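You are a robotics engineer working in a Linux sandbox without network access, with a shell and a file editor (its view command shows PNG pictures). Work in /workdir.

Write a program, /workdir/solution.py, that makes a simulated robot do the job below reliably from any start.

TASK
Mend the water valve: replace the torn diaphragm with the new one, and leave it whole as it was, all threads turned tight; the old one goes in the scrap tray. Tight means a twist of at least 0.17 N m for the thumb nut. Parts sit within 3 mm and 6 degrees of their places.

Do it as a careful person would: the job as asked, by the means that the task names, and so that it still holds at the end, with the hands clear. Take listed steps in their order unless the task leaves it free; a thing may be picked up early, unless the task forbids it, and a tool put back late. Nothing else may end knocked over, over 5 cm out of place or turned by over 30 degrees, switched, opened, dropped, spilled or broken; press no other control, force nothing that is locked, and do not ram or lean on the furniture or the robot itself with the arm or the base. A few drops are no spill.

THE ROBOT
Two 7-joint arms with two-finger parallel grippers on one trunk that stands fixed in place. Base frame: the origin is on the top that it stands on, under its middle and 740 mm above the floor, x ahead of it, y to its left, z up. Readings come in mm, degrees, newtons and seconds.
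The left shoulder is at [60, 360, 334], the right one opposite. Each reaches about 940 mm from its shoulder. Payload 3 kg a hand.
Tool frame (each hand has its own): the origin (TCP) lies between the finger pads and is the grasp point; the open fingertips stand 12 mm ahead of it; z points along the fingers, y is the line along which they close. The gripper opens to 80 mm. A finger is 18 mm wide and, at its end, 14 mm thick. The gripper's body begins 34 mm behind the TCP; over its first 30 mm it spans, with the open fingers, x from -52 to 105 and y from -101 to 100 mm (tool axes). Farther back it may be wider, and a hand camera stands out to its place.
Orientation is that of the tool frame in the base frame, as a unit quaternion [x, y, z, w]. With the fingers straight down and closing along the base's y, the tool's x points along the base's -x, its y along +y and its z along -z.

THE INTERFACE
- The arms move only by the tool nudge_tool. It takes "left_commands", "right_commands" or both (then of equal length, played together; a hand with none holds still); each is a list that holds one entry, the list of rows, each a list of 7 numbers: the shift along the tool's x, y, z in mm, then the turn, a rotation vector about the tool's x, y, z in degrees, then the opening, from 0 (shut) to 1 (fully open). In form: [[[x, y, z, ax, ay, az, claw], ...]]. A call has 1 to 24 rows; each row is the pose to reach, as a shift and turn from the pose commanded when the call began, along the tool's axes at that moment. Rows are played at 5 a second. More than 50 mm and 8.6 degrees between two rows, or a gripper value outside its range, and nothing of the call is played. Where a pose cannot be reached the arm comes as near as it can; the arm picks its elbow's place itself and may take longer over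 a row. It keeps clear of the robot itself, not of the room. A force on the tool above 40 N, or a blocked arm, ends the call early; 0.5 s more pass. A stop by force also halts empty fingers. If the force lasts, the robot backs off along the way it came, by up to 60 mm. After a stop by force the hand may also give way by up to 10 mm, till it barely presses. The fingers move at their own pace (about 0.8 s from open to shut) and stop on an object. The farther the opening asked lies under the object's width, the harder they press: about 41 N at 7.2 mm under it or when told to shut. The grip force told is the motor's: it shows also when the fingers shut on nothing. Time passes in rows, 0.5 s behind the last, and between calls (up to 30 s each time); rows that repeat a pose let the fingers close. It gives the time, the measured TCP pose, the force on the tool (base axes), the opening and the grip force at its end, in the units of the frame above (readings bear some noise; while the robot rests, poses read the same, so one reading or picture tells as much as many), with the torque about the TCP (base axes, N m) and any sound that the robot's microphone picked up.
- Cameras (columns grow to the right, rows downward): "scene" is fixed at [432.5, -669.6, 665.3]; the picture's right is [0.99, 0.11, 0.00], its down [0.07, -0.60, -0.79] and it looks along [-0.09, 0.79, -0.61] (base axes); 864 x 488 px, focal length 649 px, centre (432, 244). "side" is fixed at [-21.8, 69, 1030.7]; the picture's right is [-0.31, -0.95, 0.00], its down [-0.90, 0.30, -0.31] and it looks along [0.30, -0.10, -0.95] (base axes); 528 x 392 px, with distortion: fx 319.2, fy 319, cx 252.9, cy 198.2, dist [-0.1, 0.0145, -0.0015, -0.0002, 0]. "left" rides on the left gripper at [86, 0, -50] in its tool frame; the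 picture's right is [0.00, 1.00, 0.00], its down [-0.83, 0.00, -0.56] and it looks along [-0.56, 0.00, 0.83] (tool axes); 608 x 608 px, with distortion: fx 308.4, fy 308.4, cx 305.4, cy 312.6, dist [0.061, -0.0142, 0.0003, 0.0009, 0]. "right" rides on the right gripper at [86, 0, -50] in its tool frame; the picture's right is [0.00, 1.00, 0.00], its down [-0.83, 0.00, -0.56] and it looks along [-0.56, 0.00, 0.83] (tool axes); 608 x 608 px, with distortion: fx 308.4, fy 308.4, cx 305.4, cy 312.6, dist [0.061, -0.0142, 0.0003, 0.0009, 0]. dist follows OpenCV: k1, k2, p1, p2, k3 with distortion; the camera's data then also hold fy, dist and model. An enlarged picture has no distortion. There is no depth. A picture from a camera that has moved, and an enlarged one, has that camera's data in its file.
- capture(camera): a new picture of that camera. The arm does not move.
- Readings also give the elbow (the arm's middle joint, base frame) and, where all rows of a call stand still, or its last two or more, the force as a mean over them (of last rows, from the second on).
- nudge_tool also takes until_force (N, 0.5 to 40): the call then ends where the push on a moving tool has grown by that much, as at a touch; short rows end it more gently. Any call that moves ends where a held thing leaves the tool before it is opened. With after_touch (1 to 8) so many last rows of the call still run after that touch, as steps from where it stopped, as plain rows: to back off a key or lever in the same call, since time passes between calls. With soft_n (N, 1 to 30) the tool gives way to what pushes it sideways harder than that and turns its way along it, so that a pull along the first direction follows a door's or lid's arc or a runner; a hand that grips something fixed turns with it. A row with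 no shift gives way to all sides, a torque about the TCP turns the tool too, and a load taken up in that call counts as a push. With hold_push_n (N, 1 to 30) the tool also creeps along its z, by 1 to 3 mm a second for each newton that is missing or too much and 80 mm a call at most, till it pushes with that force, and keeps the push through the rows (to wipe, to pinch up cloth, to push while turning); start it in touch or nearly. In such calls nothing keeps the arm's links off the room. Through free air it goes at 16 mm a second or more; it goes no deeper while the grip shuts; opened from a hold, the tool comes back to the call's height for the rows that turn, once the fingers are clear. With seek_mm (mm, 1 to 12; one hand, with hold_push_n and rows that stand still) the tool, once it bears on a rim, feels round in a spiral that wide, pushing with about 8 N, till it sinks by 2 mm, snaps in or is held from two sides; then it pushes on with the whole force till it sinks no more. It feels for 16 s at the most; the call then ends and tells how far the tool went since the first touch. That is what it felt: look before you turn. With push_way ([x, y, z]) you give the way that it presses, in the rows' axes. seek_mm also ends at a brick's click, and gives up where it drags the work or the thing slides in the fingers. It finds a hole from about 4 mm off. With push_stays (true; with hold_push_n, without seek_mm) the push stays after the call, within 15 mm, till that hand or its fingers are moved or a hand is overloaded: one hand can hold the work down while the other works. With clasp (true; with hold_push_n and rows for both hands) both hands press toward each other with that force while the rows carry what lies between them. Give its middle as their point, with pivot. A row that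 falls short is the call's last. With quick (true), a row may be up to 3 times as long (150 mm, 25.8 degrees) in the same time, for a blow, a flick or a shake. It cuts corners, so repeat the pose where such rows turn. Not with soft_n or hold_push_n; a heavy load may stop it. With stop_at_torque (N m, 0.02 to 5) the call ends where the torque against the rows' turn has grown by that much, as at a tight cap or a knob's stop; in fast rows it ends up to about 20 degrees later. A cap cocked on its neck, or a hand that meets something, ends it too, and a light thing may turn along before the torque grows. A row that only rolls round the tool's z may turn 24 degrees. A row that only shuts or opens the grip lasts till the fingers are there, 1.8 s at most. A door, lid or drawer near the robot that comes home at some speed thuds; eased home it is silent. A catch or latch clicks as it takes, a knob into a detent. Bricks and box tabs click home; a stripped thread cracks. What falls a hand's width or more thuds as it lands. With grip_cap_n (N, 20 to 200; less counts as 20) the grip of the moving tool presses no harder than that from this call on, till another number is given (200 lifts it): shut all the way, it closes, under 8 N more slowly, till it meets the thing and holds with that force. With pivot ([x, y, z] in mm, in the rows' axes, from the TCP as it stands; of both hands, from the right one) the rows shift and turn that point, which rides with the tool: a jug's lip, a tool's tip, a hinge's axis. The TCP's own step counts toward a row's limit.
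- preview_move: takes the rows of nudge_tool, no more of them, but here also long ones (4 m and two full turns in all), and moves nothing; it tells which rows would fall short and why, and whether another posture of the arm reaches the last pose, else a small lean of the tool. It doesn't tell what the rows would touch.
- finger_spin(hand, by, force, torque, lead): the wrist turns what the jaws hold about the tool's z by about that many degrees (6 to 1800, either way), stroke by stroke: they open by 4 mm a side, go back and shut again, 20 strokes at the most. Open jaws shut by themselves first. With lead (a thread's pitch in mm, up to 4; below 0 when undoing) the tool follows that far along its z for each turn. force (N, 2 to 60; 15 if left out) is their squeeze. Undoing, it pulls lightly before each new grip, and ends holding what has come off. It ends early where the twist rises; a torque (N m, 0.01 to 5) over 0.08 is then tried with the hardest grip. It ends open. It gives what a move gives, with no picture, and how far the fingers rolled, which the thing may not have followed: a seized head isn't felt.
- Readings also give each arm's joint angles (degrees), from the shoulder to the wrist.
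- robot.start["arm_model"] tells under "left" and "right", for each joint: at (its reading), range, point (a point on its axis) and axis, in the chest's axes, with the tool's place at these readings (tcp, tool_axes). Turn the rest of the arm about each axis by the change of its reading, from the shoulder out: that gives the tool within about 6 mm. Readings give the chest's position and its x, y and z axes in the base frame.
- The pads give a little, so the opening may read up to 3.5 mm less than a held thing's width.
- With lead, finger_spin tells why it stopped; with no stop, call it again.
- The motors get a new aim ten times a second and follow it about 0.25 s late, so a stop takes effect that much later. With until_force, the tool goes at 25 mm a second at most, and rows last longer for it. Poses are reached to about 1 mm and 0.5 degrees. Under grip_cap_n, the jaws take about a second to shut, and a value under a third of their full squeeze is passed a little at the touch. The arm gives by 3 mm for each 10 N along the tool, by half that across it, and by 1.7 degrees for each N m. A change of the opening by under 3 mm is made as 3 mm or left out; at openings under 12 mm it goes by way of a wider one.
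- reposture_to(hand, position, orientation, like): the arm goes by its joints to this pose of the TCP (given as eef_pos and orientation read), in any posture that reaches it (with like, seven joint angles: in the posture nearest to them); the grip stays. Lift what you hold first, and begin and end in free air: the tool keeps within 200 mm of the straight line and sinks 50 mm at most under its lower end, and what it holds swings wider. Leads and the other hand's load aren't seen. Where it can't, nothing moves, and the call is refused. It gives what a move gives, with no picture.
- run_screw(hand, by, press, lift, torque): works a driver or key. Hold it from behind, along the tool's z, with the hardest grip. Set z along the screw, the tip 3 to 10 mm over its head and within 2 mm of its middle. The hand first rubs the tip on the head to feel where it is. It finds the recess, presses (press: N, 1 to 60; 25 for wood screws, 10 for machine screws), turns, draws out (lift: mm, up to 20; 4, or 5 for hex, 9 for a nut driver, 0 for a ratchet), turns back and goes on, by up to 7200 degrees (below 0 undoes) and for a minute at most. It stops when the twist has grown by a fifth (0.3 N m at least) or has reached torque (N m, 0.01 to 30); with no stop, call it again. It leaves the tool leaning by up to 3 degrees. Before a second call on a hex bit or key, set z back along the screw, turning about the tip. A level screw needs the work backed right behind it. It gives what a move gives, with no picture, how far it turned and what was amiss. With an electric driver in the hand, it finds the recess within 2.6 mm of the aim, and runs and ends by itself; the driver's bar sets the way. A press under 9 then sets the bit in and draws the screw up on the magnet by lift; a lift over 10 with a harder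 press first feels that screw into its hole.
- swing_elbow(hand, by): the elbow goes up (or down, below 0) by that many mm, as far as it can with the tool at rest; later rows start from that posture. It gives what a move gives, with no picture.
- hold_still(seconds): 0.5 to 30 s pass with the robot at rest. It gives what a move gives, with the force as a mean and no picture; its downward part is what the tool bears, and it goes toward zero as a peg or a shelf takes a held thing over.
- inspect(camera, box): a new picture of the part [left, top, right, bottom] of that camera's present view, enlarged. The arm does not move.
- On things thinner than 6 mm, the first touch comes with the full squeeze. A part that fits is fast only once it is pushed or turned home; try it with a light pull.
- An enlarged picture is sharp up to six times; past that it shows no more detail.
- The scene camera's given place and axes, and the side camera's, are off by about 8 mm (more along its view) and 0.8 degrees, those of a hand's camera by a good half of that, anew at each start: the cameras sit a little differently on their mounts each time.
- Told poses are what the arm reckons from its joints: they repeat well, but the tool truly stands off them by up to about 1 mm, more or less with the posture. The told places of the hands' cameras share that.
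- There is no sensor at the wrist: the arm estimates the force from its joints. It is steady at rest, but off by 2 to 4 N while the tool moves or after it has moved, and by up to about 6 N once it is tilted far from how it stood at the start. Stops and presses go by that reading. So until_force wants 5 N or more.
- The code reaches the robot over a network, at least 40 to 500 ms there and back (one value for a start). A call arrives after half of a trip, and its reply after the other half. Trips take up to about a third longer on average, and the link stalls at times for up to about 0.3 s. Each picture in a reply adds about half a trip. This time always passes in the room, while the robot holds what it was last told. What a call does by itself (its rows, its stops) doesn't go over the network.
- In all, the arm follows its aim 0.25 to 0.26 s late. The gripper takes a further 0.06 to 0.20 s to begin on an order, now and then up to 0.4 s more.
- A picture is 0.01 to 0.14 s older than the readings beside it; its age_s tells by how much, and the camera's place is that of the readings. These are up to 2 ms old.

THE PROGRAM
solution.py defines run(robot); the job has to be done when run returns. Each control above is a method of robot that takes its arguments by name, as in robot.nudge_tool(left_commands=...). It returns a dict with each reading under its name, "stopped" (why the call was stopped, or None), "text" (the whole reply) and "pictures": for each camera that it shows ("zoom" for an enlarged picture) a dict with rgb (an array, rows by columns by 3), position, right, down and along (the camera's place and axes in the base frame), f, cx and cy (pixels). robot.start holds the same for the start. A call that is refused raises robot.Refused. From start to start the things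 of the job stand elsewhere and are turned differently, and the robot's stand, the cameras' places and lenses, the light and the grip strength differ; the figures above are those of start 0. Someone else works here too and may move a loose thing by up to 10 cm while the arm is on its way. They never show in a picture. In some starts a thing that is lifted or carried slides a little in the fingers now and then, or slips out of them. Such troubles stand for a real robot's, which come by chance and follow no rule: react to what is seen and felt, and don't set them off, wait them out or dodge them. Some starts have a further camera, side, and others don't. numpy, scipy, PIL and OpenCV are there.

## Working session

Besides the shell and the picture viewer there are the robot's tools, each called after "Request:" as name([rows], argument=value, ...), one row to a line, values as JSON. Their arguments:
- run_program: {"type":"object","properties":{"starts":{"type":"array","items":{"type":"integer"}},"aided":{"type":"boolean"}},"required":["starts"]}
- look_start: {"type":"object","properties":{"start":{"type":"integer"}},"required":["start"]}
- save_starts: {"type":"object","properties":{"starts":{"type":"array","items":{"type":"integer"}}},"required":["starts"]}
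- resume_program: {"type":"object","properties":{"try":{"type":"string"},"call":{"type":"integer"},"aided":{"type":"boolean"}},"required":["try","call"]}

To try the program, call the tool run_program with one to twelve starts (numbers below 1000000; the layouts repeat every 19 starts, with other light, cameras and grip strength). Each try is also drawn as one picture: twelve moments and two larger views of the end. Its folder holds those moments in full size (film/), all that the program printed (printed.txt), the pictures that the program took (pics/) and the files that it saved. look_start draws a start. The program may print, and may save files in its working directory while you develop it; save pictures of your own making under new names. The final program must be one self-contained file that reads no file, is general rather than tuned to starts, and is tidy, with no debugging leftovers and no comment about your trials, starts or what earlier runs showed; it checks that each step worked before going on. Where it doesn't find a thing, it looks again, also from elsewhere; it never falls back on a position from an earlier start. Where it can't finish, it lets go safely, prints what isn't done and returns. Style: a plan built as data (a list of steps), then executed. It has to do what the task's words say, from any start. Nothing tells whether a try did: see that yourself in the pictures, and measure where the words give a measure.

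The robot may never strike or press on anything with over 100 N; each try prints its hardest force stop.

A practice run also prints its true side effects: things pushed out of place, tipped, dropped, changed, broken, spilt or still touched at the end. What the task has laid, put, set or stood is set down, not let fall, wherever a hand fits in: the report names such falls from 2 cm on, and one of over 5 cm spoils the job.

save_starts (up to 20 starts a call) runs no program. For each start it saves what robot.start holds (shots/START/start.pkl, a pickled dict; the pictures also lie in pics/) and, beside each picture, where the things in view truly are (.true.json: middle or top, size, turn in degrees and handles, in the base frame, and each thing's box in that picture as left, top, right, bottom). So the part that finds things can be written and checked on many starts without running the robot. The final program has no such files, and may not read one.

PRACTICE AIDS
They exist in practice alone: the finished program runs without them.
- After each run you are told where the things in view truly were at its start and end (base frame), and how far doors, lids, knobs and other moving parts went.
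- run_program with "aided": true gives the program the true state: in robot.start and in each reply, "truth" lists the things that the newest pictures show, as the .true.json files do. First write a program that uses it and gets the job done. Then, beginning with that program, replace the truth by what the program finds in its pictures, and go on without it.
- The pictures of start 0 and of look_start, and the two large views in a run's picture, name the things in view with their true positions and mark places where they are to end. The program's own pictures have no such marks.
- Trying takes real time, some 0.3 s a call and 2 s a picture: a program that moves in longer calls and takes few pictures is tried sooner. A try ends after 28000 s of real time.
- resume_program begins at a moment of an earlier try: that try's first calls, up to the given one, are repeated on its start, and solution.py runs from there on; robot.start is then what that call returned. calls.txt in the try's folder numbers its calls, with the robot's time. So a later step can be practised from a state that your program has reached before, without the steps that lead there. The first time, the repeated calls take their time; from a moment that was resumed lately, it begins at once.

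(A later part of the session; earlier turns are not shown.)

```bash
cd /workdir; cat dev/lib.py dev/base0.py dev/t1.py dev/mont.py; cat solution.py | head -150
```

```text
import glob,pickle,time,json,sys
from PIL import Image
exec(''.join(open(f).read() for f in sorted(glob.glob('/workdir/src/*.py'))))
np.set_printoptions(precision=2,suppress=True,linewidth=200)
def overlay(f,view,at,size=None):
    im=np.clip(view.image,0,255).astype(np.uint8).copy()
    px=max(2,.4*view.scale(at[:3,3]))
    P,n,g,s,c=f.match(view,at,px)
    for p,ok in zip(view.project(P)[0],(s>0)&(abs(g)<px/2)): cv2.circle(im,tuple(np.round(p*16).astype(int).tolist()),18,(0,255,0) if ok else (255,0,255),-1,cv2.LINE_AA,4)
    return im if size is None else cv2.resize(im,(size,size),interpolation=cv2.INTER_AREA)
def save(ims,cols=3,name='/workdir/dev/a.png'):
    ims=list(ims)
    while len(ims)%cols: ims.append(ims[0]*0)
    Image.fromarray(np.vstack([np.hstack(ims[i:i+cols]) for i in range(0,len(ims),cols)])).save(name)
def ps(T): return f"{T[:3,3]} {turn_of(T)}"
def sh(tag,s): print(tag,ps(s.pose),'sup %.2f view %.2f'%(s.support,s.in_view))
import numpy as np, pickle
from scipy.spatial.transform import Rotation as Rot
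DOWN=np.diag([-1.,1.,-1.])
def facing(yaw,pitch=0): return Rot.from_euler('z',yaw,degrees=True).as_matrix()@DOWN@Rot.from_euler('y',pitch,degrees=True).as_matrix()
LOG=[]
class Arm:
    def __init__(s,robot,name):
        s.robot=robot; s.name=name; s.take(robot.start); s.claw=min(1,s.width/80) if robot.start[name+'_grip_force']<1 else 0
    def take(s,r):
        s.r=r; n=s.name
        s.p=np.array(r[n+'_eef_pos']); s.R=Rot.from_quat(r[n+'_orientation']).as_matrix(); s.width=r[n+'_width']; s.q=r[n+'_joint angles']
        s.yaw=np.degrees(np.arctan2(-s.R[1,0],-s.R[0,0]))
        return r
    def show(s,tag=''):
        r=s.r;n=s.name
        print(tag,'t',r['time_s'],s.p,'yaw %.1f'%s.yaw,'w',s.width,'g',r[n+'_grip_force'],'F',r[n+'_contact_force'],'T',r[n+'_ft_torque'],'q',s.q,r['stopped'],list(r['pictures']))
    def rows(s,p,R,claw,step=45):
        d=s.R.T@(np.array(p)-s.p); rv=Rot.from_matrix(s.R.T@R).as_rotvec(degrees=True)
        n=int(max(1,np.ceil(np.linalg.norm(d)/step),np.ceil(np.linalg.norm(rv)/8)))
        return [[*map(float,d*k/n),*map(float,rv*k/n),claw] for k in range(1,n+1)]
    def go(s,p,yaw=None,claw=None,step=45,pitch=0,**kw):
        if claw is not None: s.claw=claw
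        R=facing(s.yaw if yaw is None else yaw,pitch)
        while True:
            rows=s.rows(p,R,s.claw,step)
            s.take(s.robot.nudge_tool(**{s.name+'_commands':[rows[:24]]},**kw))
            if len(rows)<=24 or s.r['stopped']: break
        s.show('go')
        return s.r
    def grip(s,w,**kw):
        s.claw=w/80
        s.take(s.robot.nudge_tool(**{s.name+'_commands':[[[0,0,0,0,0,0,s.claw]]*2]},**kw)); s.show('grip')
    def pic(s,box=None,cam=None,tag=''):
        cam=cam or s.name
        r=s.robot.capture(camera=cam) if box is None else s.robot.inspect(camera=cam,box=box)
        p=dict(list(r['pictures'].values())[0]); p['tcp']=s.p; p['R']=s.R; p['tag']=tag; p['width']=s.width; p['truth']=r.get('truth')
        LOG.append(p); pickle.dump(LOG,open('log.pkl','wb'))
        return p
    def zoom(s,pt,half,tag=''):
        c=s.p+s.R@np.array([86,0,-50]); A=np.array([[0,1,0],[-.827,0,-.5622],[-.5622,0,.827]])@s.R.T
        v=A@(np.array(pt)-c); u=305.4+308.4*v[0]/v[2]; w=312.6+308.4*v[1]/v[2]
        return s.pic([int(max(0,u-half)),int(max(0,w-half)),int(min(608,u+half)),int(min(608,w+half))],tag=tag)
def truth(r):
    for t in r.get('truth') or []:
        if t['name'] not in('leaflet','cal scrap'): print('    ',t['name'],t.get('centre'),t.get('size'),t.get('yaw'),t.get('tilt'),t.get('foot_top_z'))
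import time
T0=time.time()
def extra(r): return [l for l in r['text'].split('\n') if not l.startswith(('left_','right_','chest','time_s'))]
def fine(a,p,yaw,n=4,tol=0.3):
    for k in range(n):
        if np.linalg.norm(a.p-p)<tol: break
        a.go(p,yaw)
def roll(a,deg,dz=0,**kw):
    n=int(np.ceil(abs(deg)/23.5))
    rows=[[0,0,dz*k/n,0,0,deg*k/n,a.claw] for k in range(1,n+1)]
    a.take(a.robot.nudge_tool(**{a.name+'_commands':[rows]},**kw)); a.show('roll')
def wall(): print('WALL',round(time.time()-T0))
exec(open('dev/lib.py').read())
mount=np.load('dev/mount2b.npy')
L5=pickle.load(open('runs/005_start2/log.pkl','rb')); L7=pickle.load(open('runs/007_start2/log.pkl','rb'))
white=np.median(L7[3]['rgb'][:300].reshape(-1,3),0); print(white)
def mk(p,m=mount):
    T=np.eye(4);T[:3,:3]=p['R'];T[:3,3]=p['tcp']
    return View(p,m,white,[Thing('f',fingers(p['width']),pose=T)])
body=valve_body(); body.pose=pose((280,50,46.5)); frame=valve_frame(); frame.pose=pose((280,50,0))
cov=valve_cover(); cov.pose=body.pose; pl=push_plate(); pl.pose=body.pose
n1=thumb_nut('a',-52); n2=thumb_nut('b',52)
n1.pose=body.pose@pose((0,-52,6)); n2.pose=body.pose@pose((0,52,6))
old=diaphragm('old','grey',True); old.pose=body.pose@pose((0,0,-4))
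rb=robot_body([(60,360,0),(60,-360,0)])
D=[]
sv=[mk(p) for p in L7 if p['tag']=='survey'][1:]
print([v.grain for v in sv])
t=time.time(); G=Group([body,frame,cov,n1,n2]); f=Finder(G,sv[:1],[]); s=f.near(pose((270,40,46.5)),25,(20,20,.5,.3,.3,10),yaws=range(-90,90,10)); sh('valve',s); D.append(overlay(f,sv[0],s.pose)); print(time.time()-t)
known=[body,frame,cov,n1,n2,rb]
lf=leaflet(); t=time.time(); f=Finder(lf,sv,known); s=f.near(pose((550,0,0),(0,0,-90)),400,(50,50,.5,.2,.2,10),yaws=range(-40,41,5)); sh('leaf',s); D.append(overlay(f,sv[1],s.pose)); print(time.time()-t); lf.pose=s.pose; known.append(lf)
tr=scrap_tray(); t=time.time(); f=Finder(tr,sv,known); s=f.near(pose((300,0,0)),500,(50,50,.5,.2,.2,10),yaws=range(0,180,10)); sh('tray',s); D.append(overlay(f,sv[0],s.pose)); print(time.time()-t); tr.pose=s.pose; known.append(tr)
nw=diaphragm('n','red',False); t=time.time(); f=Finder(nw,sv,known); s=f.near(pose((300,0,0)),500,(50,50,.5,.2,.2,10)); sh('new',s); print(time.time()-t)
for p in L5:
    v=mk(p); t=time.time()
    if p['tag']=='nutpark':
        f=Finder(n1,[v],[]); s=f.near(pose((p['tcp'][0]+3,p['tcp'][1]+4,0)),10,(10,10,1.5,.5,.5,1)); sh('nut',s)
    elif p['tag']=='nutheld':
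        f=Finder(n1,[v],[]); s=f.near(pose(p['tcp']-(0,0,25)),4,(3,3,3,3,3,1),rise=4); sh('held',s); print(p['tcp']); im=overlay(f,v,s.pose)
    elif p['tag']=='coverpark':
        f=Finder(cov,[v],[]); s=f.near(pose((395,135,0)),12,(10,10,1.5,.5,.5,10),yaws=(-6,0,6)); sh('cover',s)
    elif p['tag']=='coverheld':
        f=Finder(cov,[v],[]); s=f.near(pose(p['tcp']-(0,0,35)),4,(3,3,3,3,3,3),rise=4); sh('cheld',s); print(p['tcp']); D.append(overlay(f,v,s.pose)); cov.pose=s.pose
        f=Finder(body,[v],[cov,frame,pl]); s=f.near(body.pose,4,(3,3,1,1,1,2)); sh(' body',s)
    elif p['tag'] in('plate','old'):
        f=Finder(body,[v],[frame]+[pl]*(p['tag']=='plate')); s=f.near(body.pose,4,(3,3,1,1,1,2)); sh('body',s); im2=overlay(f,v,s.pose); body.pose=s.pose
        th=pl if p['tag']=='plate' else old
        f=Finder(th,[v],[body]); s=f.near(body.pose@pose(th.seat),4,(3,3,1,1,1,2)); sh('  '+th.name,s)
    else: continue
    print('   t %.2f'%(time.time()-t))
save(D+[im,im2])
import sys,glob
from PIL import Image, ImageDraw
def mont(fs,out='dev/a.png',cols=3,w=600):
    ims=[Image.open(f).convert('RGB') for f in fs]
    h=max(int(im.height*w/im.width) for im in ims)
    W=Image.new('RGB',(w*min(cols,len(fs)),h*((len(fs)+cols-1)//cols)))
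    for i,(f,im) in enumerate(zip(fs,ims)):
        im=im.resize((w,int(im.height*w/im.width)),Image.LANCZOS); ImageDraw.Draw(im).text((3,3),f.split('/')[-1],fill=(0,255,0))
        W.paste(im,((i%cols)*w,(i//cols)*h))
    W.save(out)
if __name__=='__main__': mont(sys.argv[3:],cols=int(sys.argv[1]),w=int(sys.argv[2]))
import numpy as np, pickle
from scipy.spatial.transform import Rotation as Rot
DOWN=np.diag([-1.,1.,-1.])
def facing(yaw,pitch=0): return Rot.from_euler('z',yaw,degrees=True).as_matrix()@DOWN@Rot.from_euler('y',pitch,degrees=True).as_matrix()
LOG=[]
class Arm:
    def __init__(s,robot,name):
        s.robot=robot; s.name=name; s.take(robot.start); s.claw=min(1,s.width/80) if robot.start[name+'_grip_force']<1 else 0
    def take(s,r):
        s.r=r; n=s.name
        s.p=np.array(r[n+'_eef_pos']); s.R=Rot.from_quat(r[n+'_orientation']).as_matrix(); s.width=r[n+'_width']; s.q=r[n+'_joint angles']
        s.yaw=np.degrees(np.arctan2(-s.R[1,0],-s.R[0,0]))
        return r
    def show(s,tag=''):
        r=s.r;n=s.name
        print(tag,'t',r['time_s'],s.p,'yaw %.1f'%s.yaw,'w',s.width,'g',r[n+'_grip_force'],'F',r[n+'_contact_force'],'T',r[n+'_ft_torque'],'q',s.q,r['stopped'],list(r['pictures']))
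    def rows(s,p,R,claw,step=45):
        d=s.R.T@(np.array(p)-s.p); rv=Rot.from_matrix(s.R.T@R).as_rotvec(degrees=True)
        n=int(max(1,np.ceil(np.linalg.norm(d)/step),np.ceil(np.linalg.norm(rv)/8)))
        return [[*map(float,d*k/n),*map(float,rv*k/n),claw] for k in range(1,n+1)]
    def go(s,p,yaw=None,claw=None,step=45,pitch=0,**kw):
        if claw is not None: s.claw=claw
        R=facing(s.yaw if yaw is None else yaw,pitch)
        while True:
            rows=s.rows(p,R,s.claw,step)
            s.take(s.robot.nudge_tool(**{s.name+'_commands':[rows[:24]]},**kw))
            if len(rows)<=24 or s.r['stopped']: break
        s.show('go')
        return s.r
    def grip(s,w,**kw):
        s.claw=w/80
        s.take(s.robot.nudge_tool(**{s.name+'_commands':[[[0,0,0,0,0,0,s.claw]]*2]},**kw)); s.show('grip')
    def pic(s,box=None,cam=None,tag=''):
        cam=cam or s.name
        r=s.robot.capture(camera=cam) if box is None else s.robot.inspect(camera=cam,box=box)
        p=dict(list(r['pictures'].values())[0]); p['tcp']=s.p; p['R']=s.R; p['tag']=tag; p['width']=s.width; p['truth']=r.get('truth')
        LOG.append(p); pickle.dump(LOG,open('log.pkl','wb'))
        return p
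    def zoom(s,pt,half,tag=''):
        c=s.p+s.R@np.array([86,0,-50]); A=np.array([[0,1,0],[-.827,0,-.5622],[-.5622,0,.827]])@s.R.T
        v=A@(np.array(pt)-c); u=305.4+308.4*v[0]/v[2]; w=312.6+308.4*v[1]/v[2]
        return s.pic([int(max(0,u-half)),int(max(0,w-half)),int(min(608,u+half)),int(min(608,w+half))],tag=tag)
def truth(r):
    for t in r.get('truth') or []:
        if t['name'] not in('leaflet','cal scrap'): print('    ',t['name'],t.get('centre'),t.get('size'),t.get('yaw'),t.get('tilt'),t.get('foot_top_z'))
import time
T0=time.time()
def extra(r): return [l for l in r['text'].split('\n') if not l.startswith(('left_','right_','chest','time_s'))]
def fine(a,p,yaw,n=4,tol=0.3):
    for k in range(n):
        if np.linalg.norm(a.p-p)<tol: break
        a.go(p,yaw)
def roll(a,deg,dz=0,**kw):
    n=int(np.ceil(abs(deg)/23.5))
    rows=[[0,0,dz*k/n,0,0,deg*k/n,a.claw] for k in range(1,n+1)]
    a.take(a.robot.nudge_tool(**{a.name+'_commands':[rows]},**kw)); a.show('roll')
def wall(): print('WALL',round(time.time()-T0))
def run(robot):
    a=Arm(robot,'right'); b=Arm(robot,'left')
    a.go([a.p[0],a.p[1],350]); b.go([b.p[0],b.p[1],350])
    a.go([330,-100,330],0); 
    b.go([330,330,330],-90); b.pic(tag='survey')
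    b.go([330,150,400],-90,pitch=-55.8); b.pic(tag='hand')
    a.go([330,-100,330],90,claw=0.3); b.pic(tag='hand')
    b.go([330,330,330],-90)
    b.go([330,520,330],-90)
    a.go([280,-230,330],90,claw=1); a.pic(tag='survey')
    a.go([280,60,330],90); a.pic(tag='survey')
    a.go([180,0,200],180); a.pic(tag='pole')
    a.go([239,-185,120],90); a.pic(tag='tray')
    a.go([239,-185,120],0); a.pic(tag='tray')
    a.go([239,-185,160],0)
    a.go([233,245,160],90)
    a.go([233,245,70],90); a.zoom([233,245,4],100,tag='new')
    a.go([233,245,70],150); a.zoom([233,245,4],100,tag='new')
    a.go([280,50,200],90)
    q=list(a.q)
    for like in ([60,0,0,140,0,40,-30],[20,0,40,140,0,40,-30],[60,0,0,140,0,40,-30]):
        a.take(robot.reposture_to(hand='right',position=[280,50,200],orientation=Rot.from_matrix(facing(90)).as_quat().tolist(),like=like)); a.show('rep'); print(extra(a.r))
    print(' '*1600)
```

```bash
cd /workdir; python dev/mont.py 2 700 start0/pics/000_scene.png start0/pics/000_side.png start0/pics/000_right.png start0/pics/000_left.png; ls runs/005_start2 runs/005_start2/pics | head -120; cat shots/0/pics/*scene*.true.json | head -80
```

```text
runs/005_start2:
calls.txt
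film
film.png
log.pkl
pics
printed.txt
solution.py

runs/005_start2/pics:
000_left.json
000_left.png
000_right.json
000_right.png
000_scene.json
000_scene.png
000_side.json
000_side.png
019_zoom.json
019_zoom.png
036_zoom.json
036_zoom.png
053_zoom.json
053_zoom.png
063_zoom.json
063_zoom.png
065_zoom.json
065_zoom.png
075_zoom.json
075_zoom.png
094_zoom.json
094_zoom.png
109_zoom.json
109_zoom.png
125_zoom.json
125_zoom.png
134_zoom.json
134_zoom.png
136_zoom.json
136_zoom.png
144_zoom.json
144_zoom.png
148_right.json
148_right.png
149_zoom.json
149_zoom.png
152_right.json
152_right.png
154_right.json
154_right.png
161_right.json
161_right.png
164_zoom.json
164_zoom.png
166_zoom.json
166_zoom.png
172_zoom.json
172_zoom.png
178_zoom.json
178_zoom.png
181_zoom.json
181_zoom.png
184_zoom.json
184_zoom.png
{"time_s": 0.0, "things": [{"name": "new diaphragm", "centre": [151.0, 239.0, 8.0], "size": [65.0, 65.0, 16.0], "yaw": 88.0, "tilt": 0, "foot_top_z": [0.0, 17.0], "box": [308, 199, 346, 223]}, {"name": "push plate", "centre": [230.0, 49.0, 70.0], "size": [48.0, 48.0, 47.0], "yaw": -90.0, "tilt": 1, "foot_top_z": [46.0, 93.0], "box": [342, 238, 348, 247]}, {"name": "valve cover", "centre": [230.0, 49.0, 65.0], "size": [128.0, 76.0, 37.0], "yaw": -90.0, "tilt": 1, "foot_top_z": [45.0, 85.0], "box": [321, 235, 373, 294]}, {"name": "thumb nut", "centre": [230.0, 101.0, 67.0], "size": [24.0, 24.0, 28.0], "yaw": -90.0, "tilt": 1, "foot_top_z": [53.0, 82.0], "box": [344, 220, 361, 241]}, {"name": "thumb nut", "centre": [230.0, -3.0, 66.0], "size": [24.0, 24.0, 28.0], "yaw": -90.0, "tilt": 1, "foot_top_z": [51.0, 80.0], "box": [328, 265, 347, 289]}, {"name": "cal scrap", "top": [247.0, -142.0, 4.0], "size": [124.0, 104.0], "yaw": -85.0}, {"name": "leaflet", "centre": [501.0, 68.0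, 133.0], "size": [420.0, 193.0, 265.0], "yaw": -79.0, "tilt": 0, "foot_top_z": [0.0, 265.0], "box": [451, 67, 650, 411]}]}
```

View /workdir/dev/a.png

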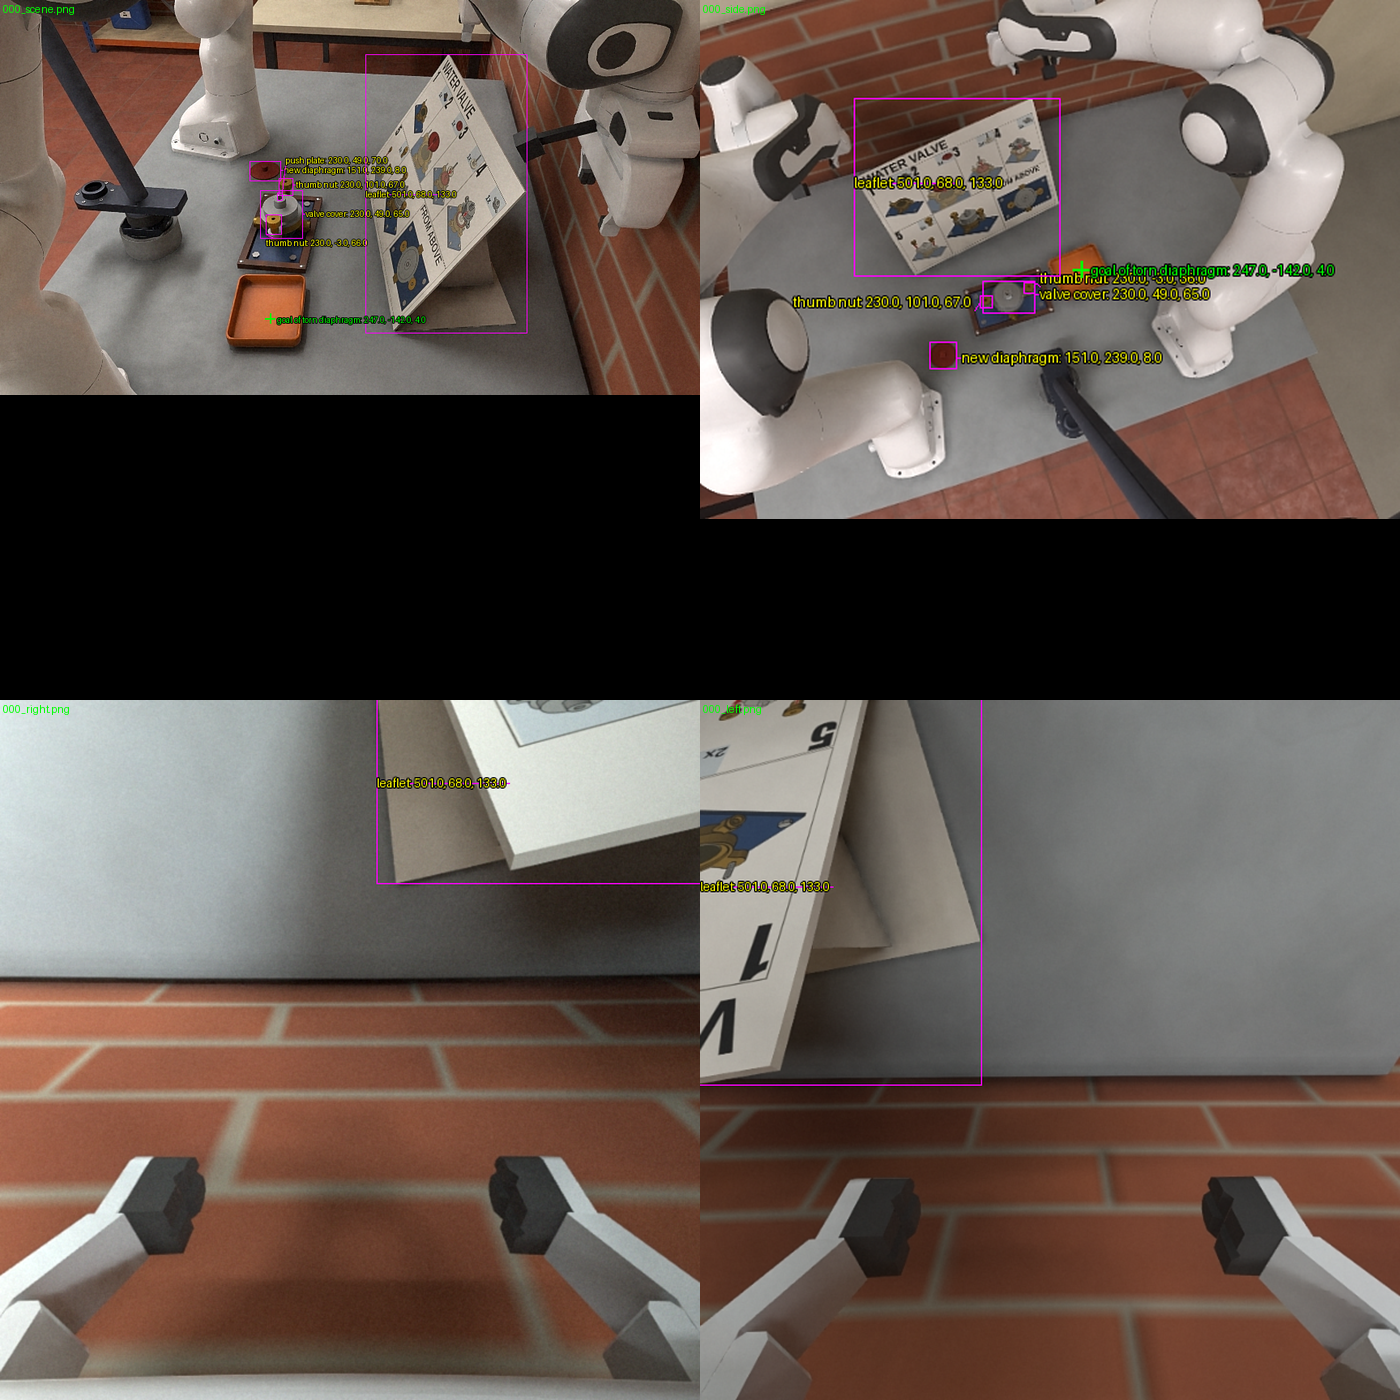

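```bash
cd /workdir; ls runs/002_start4/pics runs/003_start2/pics | grep png | tr '\n' ' '; python dev/mont.py 4 400 runs/005_start2/pics/{019,053,063,125,134,136,144,149,164,166,178,184}_zoom.png; python - <<'E'
import pickle
s=pickle.load(open('/workdir/shots/0/start.pkl','rb'))
print(s.keys()); import pprint; pprint.pprint(s['arm_model'],width=200)
E
```

```text
000_left.png 000_right.png 000_scene.png 000_side.png 001_zoom.png 002_zoom.png 003_zoom.png 004_zoom.png 005_zoom.png 006_zoom.png 000_left.png 000_right.png 000_scene.png 000_side.png 003_right.png 006_right.png 008_zoom.png 010_right.png 011_zoom.png 014_right.png 015_zoom.png dict_keys(['stopped', 'text', 'time_s', 'left_eef_pos', 'left_orientation', 'left_contact_force', 'left_ft_torque', 'left_width', 'left_grip_force', 'left_joint angles', 'left_elbow', 'right_eef_pos', 'right_orientation', 'right_contact_force', 'right_ft_torque', 'right_width', 'right_grip_force', 'right_joint angles', 'right_elbow', 'chest position', 'chest axes', 'pictures', 'arm_model'])
{'left': {'at': [-0.37, -7.91, 0.32, 133.69, 0.06, 54.21, -0.12],
          'axis': [[0.0, 0.0, -1.0], [-0.0065, 1.0, 0.0], [0.1377, 0.0009, -0.9905], [-0.0009, 1.0, 0.0008], [-0.8113, -0.0012, 0.5846], [-0.0015, 1.0, -0.0001], [-0.0004, 0.0001, 1.0]],
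          'point': [[60.0, 360.0, 0.0], [60.0, 360.0, 0.0], [16.5, 359.7, 313.0], [98.2, 359.8, 324.4], [458.0, 360.2, 166.8], [458.0, 360.2, 166.8], [546.0, 360.4, 59.9]],
          'range': [[-164.0, 164.0], [-99.0, 99.0], [-164.0, 164.0], [6.0, 174.0], [-164.0, 164.0], [-33.0, 179.0], [-209.0, 119.0]],
          'slides': [False, False, False, False, False, False, False],
          'tcp': [546.1, 360.4, -40.1],
          'tool_axes': [[-1.0, 0.0006, -0.0004], [0.0006, 1.0, -0.0001], [0.0004, -0.0001, -1.0]]},
 'right': {'at': [13.93, 17.87, 4.88, 101.41, -1.73, 60.81, 19.4],
           'axis': [[0.0, 0.0, 1.0], [-0.2407, 0.9706, 0.0], [0.2979, 0.0739, 0.9517], [-0.3184, 0.9476, 0.0261], [0.8233, 0.29, -0.488], [-0.3324, 0.9431, -0.0003], [-0.0002, -0.0004, -1.0]],
           'point': [[60.0, -360.0, 0.0], [60.0, -360.0, 0.0], [154.1, -336.7, 300.8], [228.4, -311.0, 275.6], [583.3, -188.6, 160.2], [583.3, -188.6, 160.2], [666.3, -159.4, 53.1]],
           'range': [[-164.0, 164.0], [-99.0, 99.0], [-164.0, 164.0], [6.0, 174.0], [-164.0, 164.0], [-33.0, 179.0], [-209.0, 119.0]],
           'slides': [False, False, False, False, False, False, False],
           'tcp': [666.2, -159.4, -46.9],
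           'tool_axes': [[-1.0, -0.0002, 0.0002], [-0.0002, 1.0, -0.0004], [-0.0002, -0.0004, -1.0]]}}
```

View /workdir/dev/a.png

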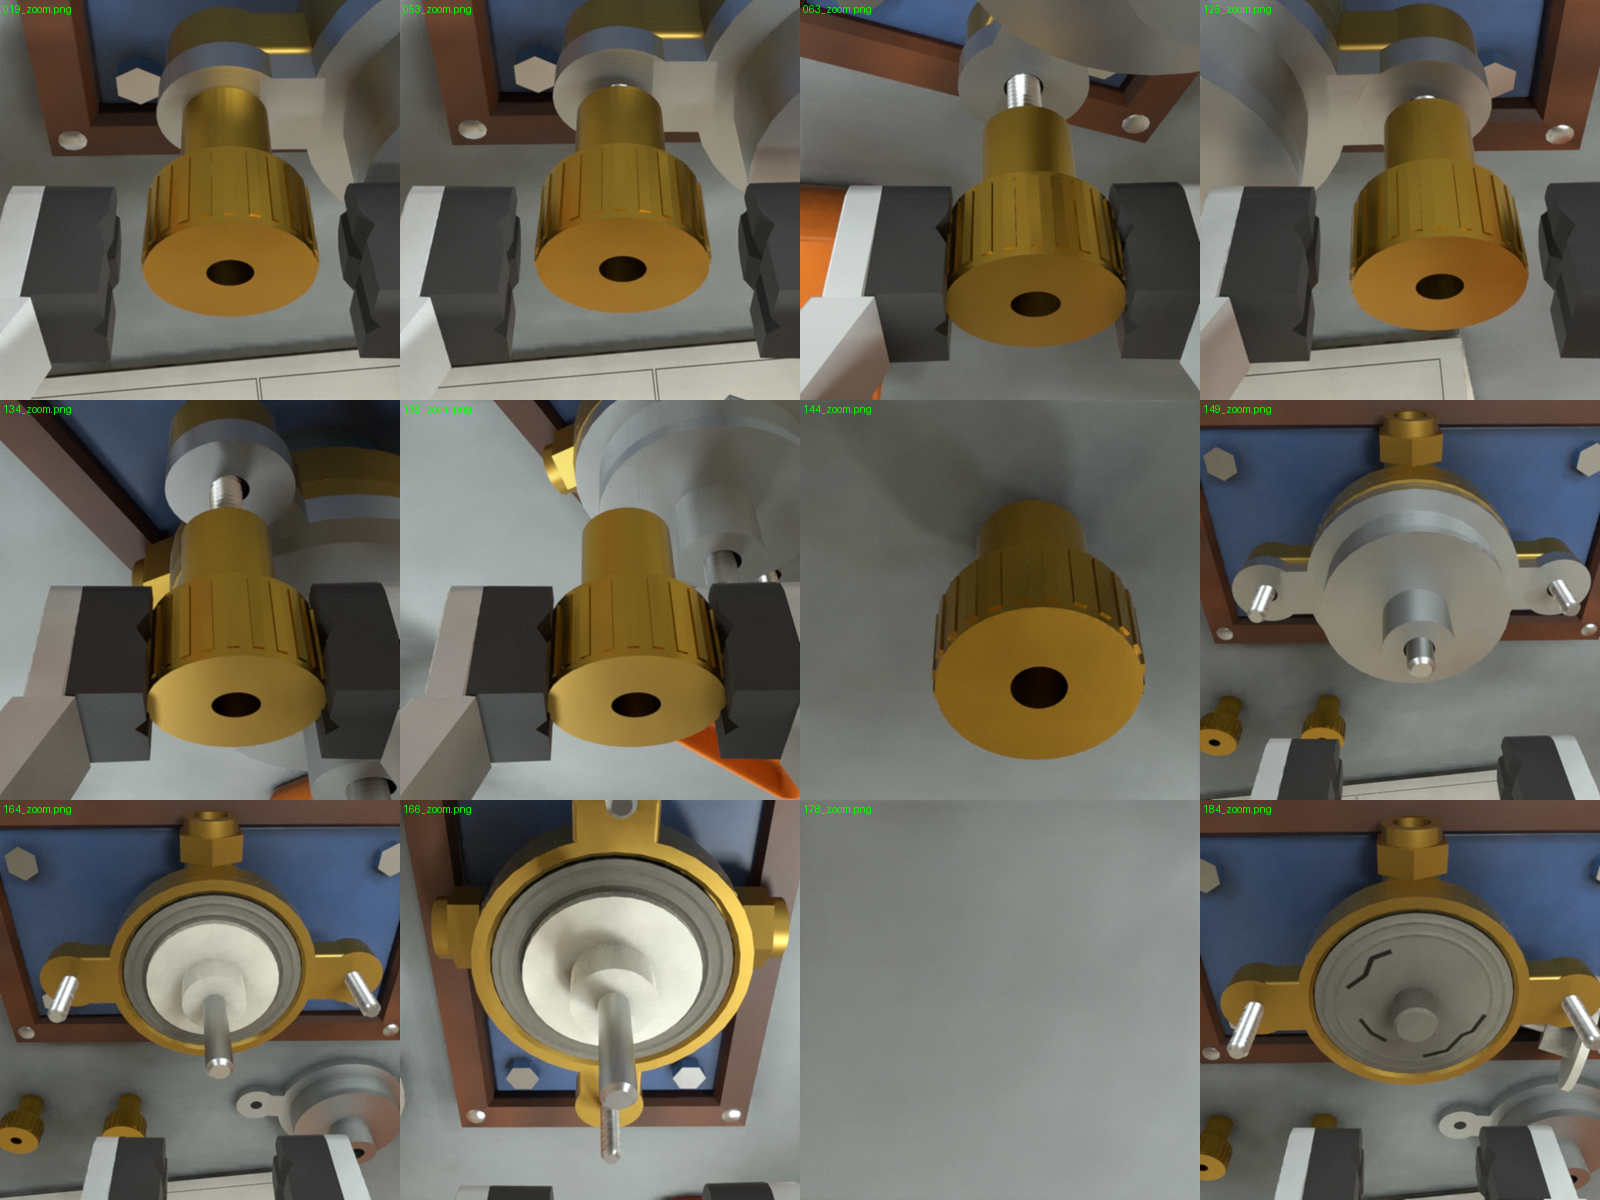

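```bash
cd /workdir; python dev/mont.py 3 530 runs/002_start4/pics/00[1-6]_zoom.png; python - <<'E'
import json,glob
for s in range(19):
    d={}
    for f in glob.glob(f'/workdir/shots/{s}/pics/*.true.json'):
        for t in json.load(open(f))['things']: d[t['name']]=t
    print(s,'valve',d['valve cover']['centre'][:2],d['valve cover']['yaw'],'new',d.get('new diaphragm',{}).get('centre'),'tray',d.get('cal scrap',{}).get('top'),d.get('cal scrap',{}).get('yaw'),'leaf',d['leaflet']['centre'][:2],d['leaflet']['yaw'], 'side' if glob.glob(f'/workdir/shots/{s}/pics/*side*') else '')
E
```

```text
0 valve [230.0, 49.0] -90.0 new [151.0, 239.0, 8.0] tray [247.0, -142.0, 4.0] -85.0 leaf [501.0, 68.0] -79.0 side
1 valve [280.0, 99.0] -90.0 new [113.0, 212.0, 8.0] tray [220.0, -168.0, 4.0] -115.0 leaf [589.0, 101.0] -73.0 side
2 valve [280.0, 49.0] -90.0 new [233.0, 245.0, 8.0] tray [239.0, -185.0, 4.0] -77.0 leaf [592.0, -71.0] -81.0 side
3 valve [280.0, 99.0] -90.0 new [245.0, 291.0, 8.0] tray [195.0, -171.0, 4.0] -128.0 leaf [553.0, 19.0] -75.0 side
4 valve [280.0, 99.0] -90.0 new [289.0, 294.0, 8.0] tray [168.0, -157.0, 4.0] -89.0 leaf [507.0, 222.0] -93.0 side
5 valve [230.0, 49.0] -90.0 new [135.0, 194.0, 8.0] tray [321.0, -196.0, 4.0] -117.0 leaf [406.0, 162.0] -89.0 side
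6 valve [280.0, -101.0] -90.0 new [377.0, 75.0, 8.0] tray [347.0, -333.0, 4.0] -87.0 leaf [627.0, -137.0] -92.0 side
7 valve [280.0, -51.0] -90.0 new [375.0, 160.0, 8.0] tray [250.0, -309.0, 4.0] -91.0 leaf [563.0, -42.0] -100.0 side
8 valve [280.0, 99.0] -90.0 new [327.0, 279.0, 8.0] tray [182.0, -178.0, 4.0] -115.0 leaf [603.0, 23.0] -96.0 side
9 valve [280.0, -1.0] -90.0 new [114.0, 102.0, 8.0] tray [180.0, -189.0, 4.0] -112.0 leaf [541.0, 8.0] -77.0 side
10 valve [280.0, -1.0] -90.0 new [70.0, 139.0, 8.0] tray [243.0, -272.0, 4.0] -105.0 leaf [543.0, 30.0] -107.0 side
11 valve [230.0, 49.0] -90.0 new [85.0, 126.0, 8.0] tray [257.0, -247.0, 4.0] -61.0 leaf [558.0, 6.0] -82.0 side
12 valve [280.0, -51.0] -90.0 new [304.0, 180.0, 8.0] tray [213.0, -289.0, 4.0] -104.0 leaf [516.0, -167.0] -109.0 side
13 valve [280.0, -51.0] -90.0 new [136.0, -42.0, 8.0] tray [324.0, -292.0, 4.0] -62.0 leaf [540.0, 50.0] -94.0 side
14 valve [280.0, -1.0] -90.0 new [282.0, 280.0, 8.0] tray [262.0, -253.0, 4.0] -67.0 leaf [551.0, -55.0] -102.0 side
15 valve [280.0, -51.0] -90.0 new [359.0, 115.0, 8.0] tray [332.0, -261.0, 4.0] -77.0 leaf [554.0, -113.0] -85.0 side
16 valve [280.0, -1.0] -90.0 new [271.0, 179.0, 8.0] tray [378.0, -268.0, 4.0] -106.0 leaf [590.0, 104.0] -97.0 side
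17 valve [280.0, -51.0] -90.0 new [103.0, -23.0, 8.0] tray [376.0, -255.0, 4.0] -74.0 leaf [466.0, 61.0] -86.0 side
18 valve [280.0, -1.0] -90.0 new [241.0, 277.0, 8.0] tray [235.0, -288.0, 4.0] -84.0 leaf [483.0, -76.0] -99.0 side
```

View /workdir/dev/a.png

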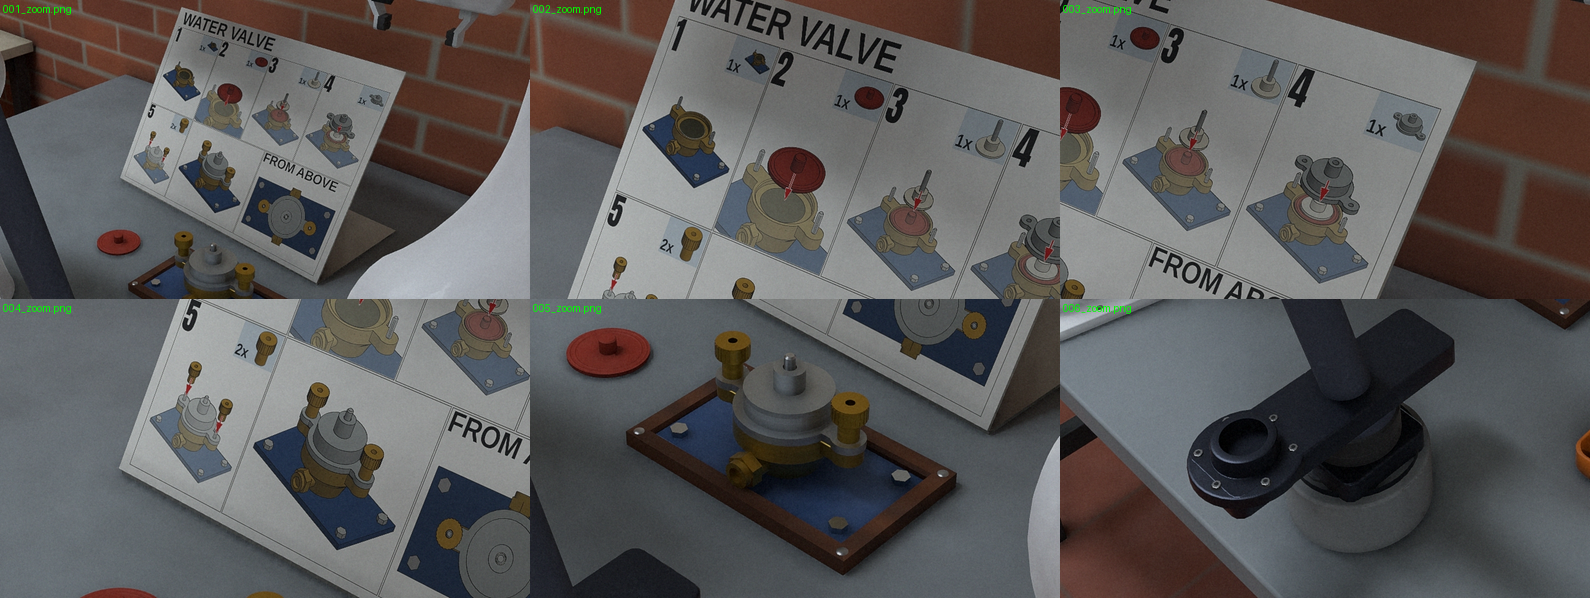

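```bash
cd /workdir; cut -c1-210 runs/007_start2/printed.txt | sed 's/ F \[[^]]*\] T \[[^]]*\]//' | head -40; grep -n "roll" runs/006_start2/printed.txt | cut -c1-230 | sed 's/ q \[[^]]*\]//' | head -40
```

```text
go t 0.8 [568.2 -97.3 350. ] yaw -0.2 w 79.9 g 0.2 q [22.5, 3.4, 5.0, 111.7, -0.3, 64.9, 27.8] None []
go t 1.9 [574.7 290.4 350.7] yaw 0.1 w 79.9 g 0.0 q [4.8, -5.6, 2.8, 122.4, 0.4, 63.2, 7.5] None []
go t 4.5 [ 330.8 -100.1  331. ] yaw -0.2 w 79.9 g 0.0 q [30.0, -31.4, 12.9, 148.9, 7.5, 61.9, 37.7] None []
go t 7.5 [330.5 329.8 328.8] yaw -90.2 w 79.9 g 0.0 q [17.2, -54.2, -9.8, 163.2, -8.3, 70.9, -76.0] None []
go t 9.7 [330.5 150.2 400.8] yaw -89.6 w 79.9 g 0.0 q [45.6, -58.3, -24.9, 166.1, 37.8, 47.5, -84.0] None []
go t 13.0 [330.  -99.6 329.9] yaw 90.3 w 23.8 g 0.0 q [48.1, -30.6, -3.8, 149.1, -2.3, 61.5, -44.4] None []
go t 15.2 [329.6 329.5 329.1] yaw -89.8 w 79.9 g 0.2 q [17.2, -54.9, -10.0, 163.5, -8.3, 70.6, -75.6] None []
go t 16.8 [329.1 520.1 330.2] yaw -90.1 w 79.9 g 0.1 q [4.1, -50.7, -31.2, 156.6, -24.7, 71.5, -98.6] None []
go t 18.4 [ 279.6 -229.7  330. ] yaw 90.2 w 79.9 g 0.1 q [40.6, -58.2, -9.0, 164.8, -7.8, 73.5, -52.0] None []
go t 21.4 [281.2  59.3 329.9] yaw 89.8 w 79.9 g 0.1 q [52.0, -12.4, 9.9, 132.7, 2.2, 59.6, -29.5] None []
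go t 25.4 [179.4  -0.5 200.3] yaw 179.8 w 79.9 g 0.1 q [67.0, -16.2, 4.9, 158.3, 2.6, 38.1, -110.1] None []
go t 29.4 [ 235.9 -168.9  125.5] yaw 97.4 w 79.9 g 0.0 q [-8.8, -89.0, 90.2, 173.8, 90.2, 88.8, -100.0] None []
go t 31.2 [ 238.4 -172.1  124.4] yaw 67.2 w 79.9 g 0.1 q [-9.9, -84.2, 89.0, 173.7, 88.1, 84.5, -70.6] None []
go t 33.1 [ 240.3 -175.9  140. ] yaw 37.6 w 79.9 g 0.1 q [-11.0, -98.8, 88.6, 173.7, 89.3, 99.1, -42.2] None []
go t 34.4 [238.9 -79.4 144.4] yaw 49.5 w 79.9 g 0.0 q [-14.5, -82.1, 86.0, 160.3, 83.0, 84.1, -44.2] None []
go t 39.3 [233.5 246.   72.7] yaw 90.0 w 79.9 g 0.0 q [38.4, 43.9, 37.8, 106.8, -38.9, 42.6, 8.1] None []
go t 42.5 [232.  244.   69.9] yaw 150.2 w 79.9 g 0.1 q [30.8, 49.4, 47.0, 105.9, -48.9, 47.3, -46.7] None []
go t 45.0 [279.5  50.6 199.6] yaw 89.8 w 79.9 g 0.1 q [-7.9, -5.5, 70.2, 142.7, 8.7, 39.5, -34.3] None []
rep t 47.8 [280.   49.8 199.7] yaw 89.8 w 79.9 g 0.0 q [61.1, -2.2, 0.7, 143.2, 0.1, 38.7, -28.1] None []
[]
rep t 49.7 [280.1  50.2 200.2] yaw 89.8 w 79.9 g 0.0 q [23.5, -2.8, 38.4, 143.1, 2.8, 38.8, -30.1] None []
[]
rep t 51.7 [280.1  50.1 200. ] yaw 89.8 w 79.9 g 0.0 q [54.4, -2.2, 7.4, 143.1, 0.5, 38.7, -28.4] None []
[]
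                                                                                                                                                                                                                  
2:roll t 105.3 [278.9  -3.2 104. ] yaw -168.6 w 23.2 g 40.2 F [-0.3, -1.0, -0.4] T [0.23, 0.03, -0.01] None []
16:['fingers rolled: 500.0', 'strokes: 4']
25:['fingers rolled: 990.0', 'strokes: 7']
34:['fingers rolled: 900.0', 'strokes: 6']
43:['fingers rolled: 900.0', 'strokes: 6']
51:roll t 331.4 [279.4  -4.2  81. ] yaw 163.6 w 36.4 g 0.0 F [-0.7, -1.3, 0.2] T [0.16, -0.18, 0.07] None []
53:roll t 333.5 [280.   -4.2  81.1] yaw 160.7 w 23.0 g 41.2 F [-1.7, 1.7, 0.3] T [0.13, -0.1, 0.19] None []
55:roll t 334.3 [279.9  -4.3  81.1] yaw 157.2 w 22.7 g 41.0 F [-0.8, -2.1, 0.8] T [0.25, -0.01, 0.11] None []
57:roll t 335.2 [280.   -4.3  81. ] yaw 154.3 w 22.5 g 41.6 F [-1.1, -1.9, -0.2] T [0.13, -0.1, 0.09] None []
59:roll t 336.0 [280.   -4.4  81. ] yaw 151.6 w 22.5 g 40.4 F [-0.5, -2.1, -0.7] T [0.18, -0.08, 0.22] None []
61:roll t 336.9 [279.8  -4.3  81. ] yaw 148.8 w 22.5 g 41.1 F [-0.3, -1.8, -1.5] T [0.15, 0.05, 0.25] None []
63:roll t 337.7 [279.8  -4.4  81. ] yaw 145.6 w 22.5 g 41.1 F [0.3, -1.5, -1.9] T [0.21, -0.11, 0.35] None []
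65:roll t 338.5 [279.7  -4.4  81. ] yaw 142.8 w 22.5 g 41.2 F [-1.0, -1.5, -2.1] T [0.25, -0.07, 0.35] None []
67:roll t 339.4 [279.6  -4.3  81. ] yaw 140.0 w 22.5 g 41.2 F [-0.9, -1.5, -1.0] T [0.2, -0.04, 0.47] None []
69:roll t 340.2 [279.6  -4.3  80.9] yaw 136.8 w 22.8 g 40.7 F [-0.1, -1.9, -2.1] T [0.24, -0.04, 0.52] None []
71:roll t 341.0 [279.4  -4.2  80.9] yaw 133.8 w 23.0 g 40.8 F [0.0, -0.2, -1.2] T [0.26, -0.18, 0.42] None []
73:roll t 341.9 [279.4  -4.2  80.9] yaw 130.5 w 23.1 g 41.3 F [0.6, -0.2, -1.7] T [0.21, -0.17, 0.33] None []
75:roll t 342.7 [279.3  -4.2  80.9] yaw 127.4 w 23.1 g 41.5 F [-0.2, -0.5, -1.2] T [0.19, -0.13, 0.3] None []
77:roll t 343.5 [279.3  -4.2  80.9] yaw 124.5 w 23.0 g 40.7 F [0.6, -1.3, 0.2] T [0.14, 0.19, 0.25] None []
79:roll t 344.4 [279.5  -4.5  80.8] yaw 121.1 w 23.0 g 41.3 F [1.9, -0.8, -1.0] T [0.18, 0.16, 0.13] None []
89:['fingers rolled: 2.0', 'strokes: 2', 'stopped: the twist at the wrist rose to the torque asked for']
97:['fingers rolled: 90.0', 'strokes: 2']
105:['fingers rolled: 90.0', 'strokes: 2']
113:['fingers rolled: 90.0', 'strokes: 2']
```

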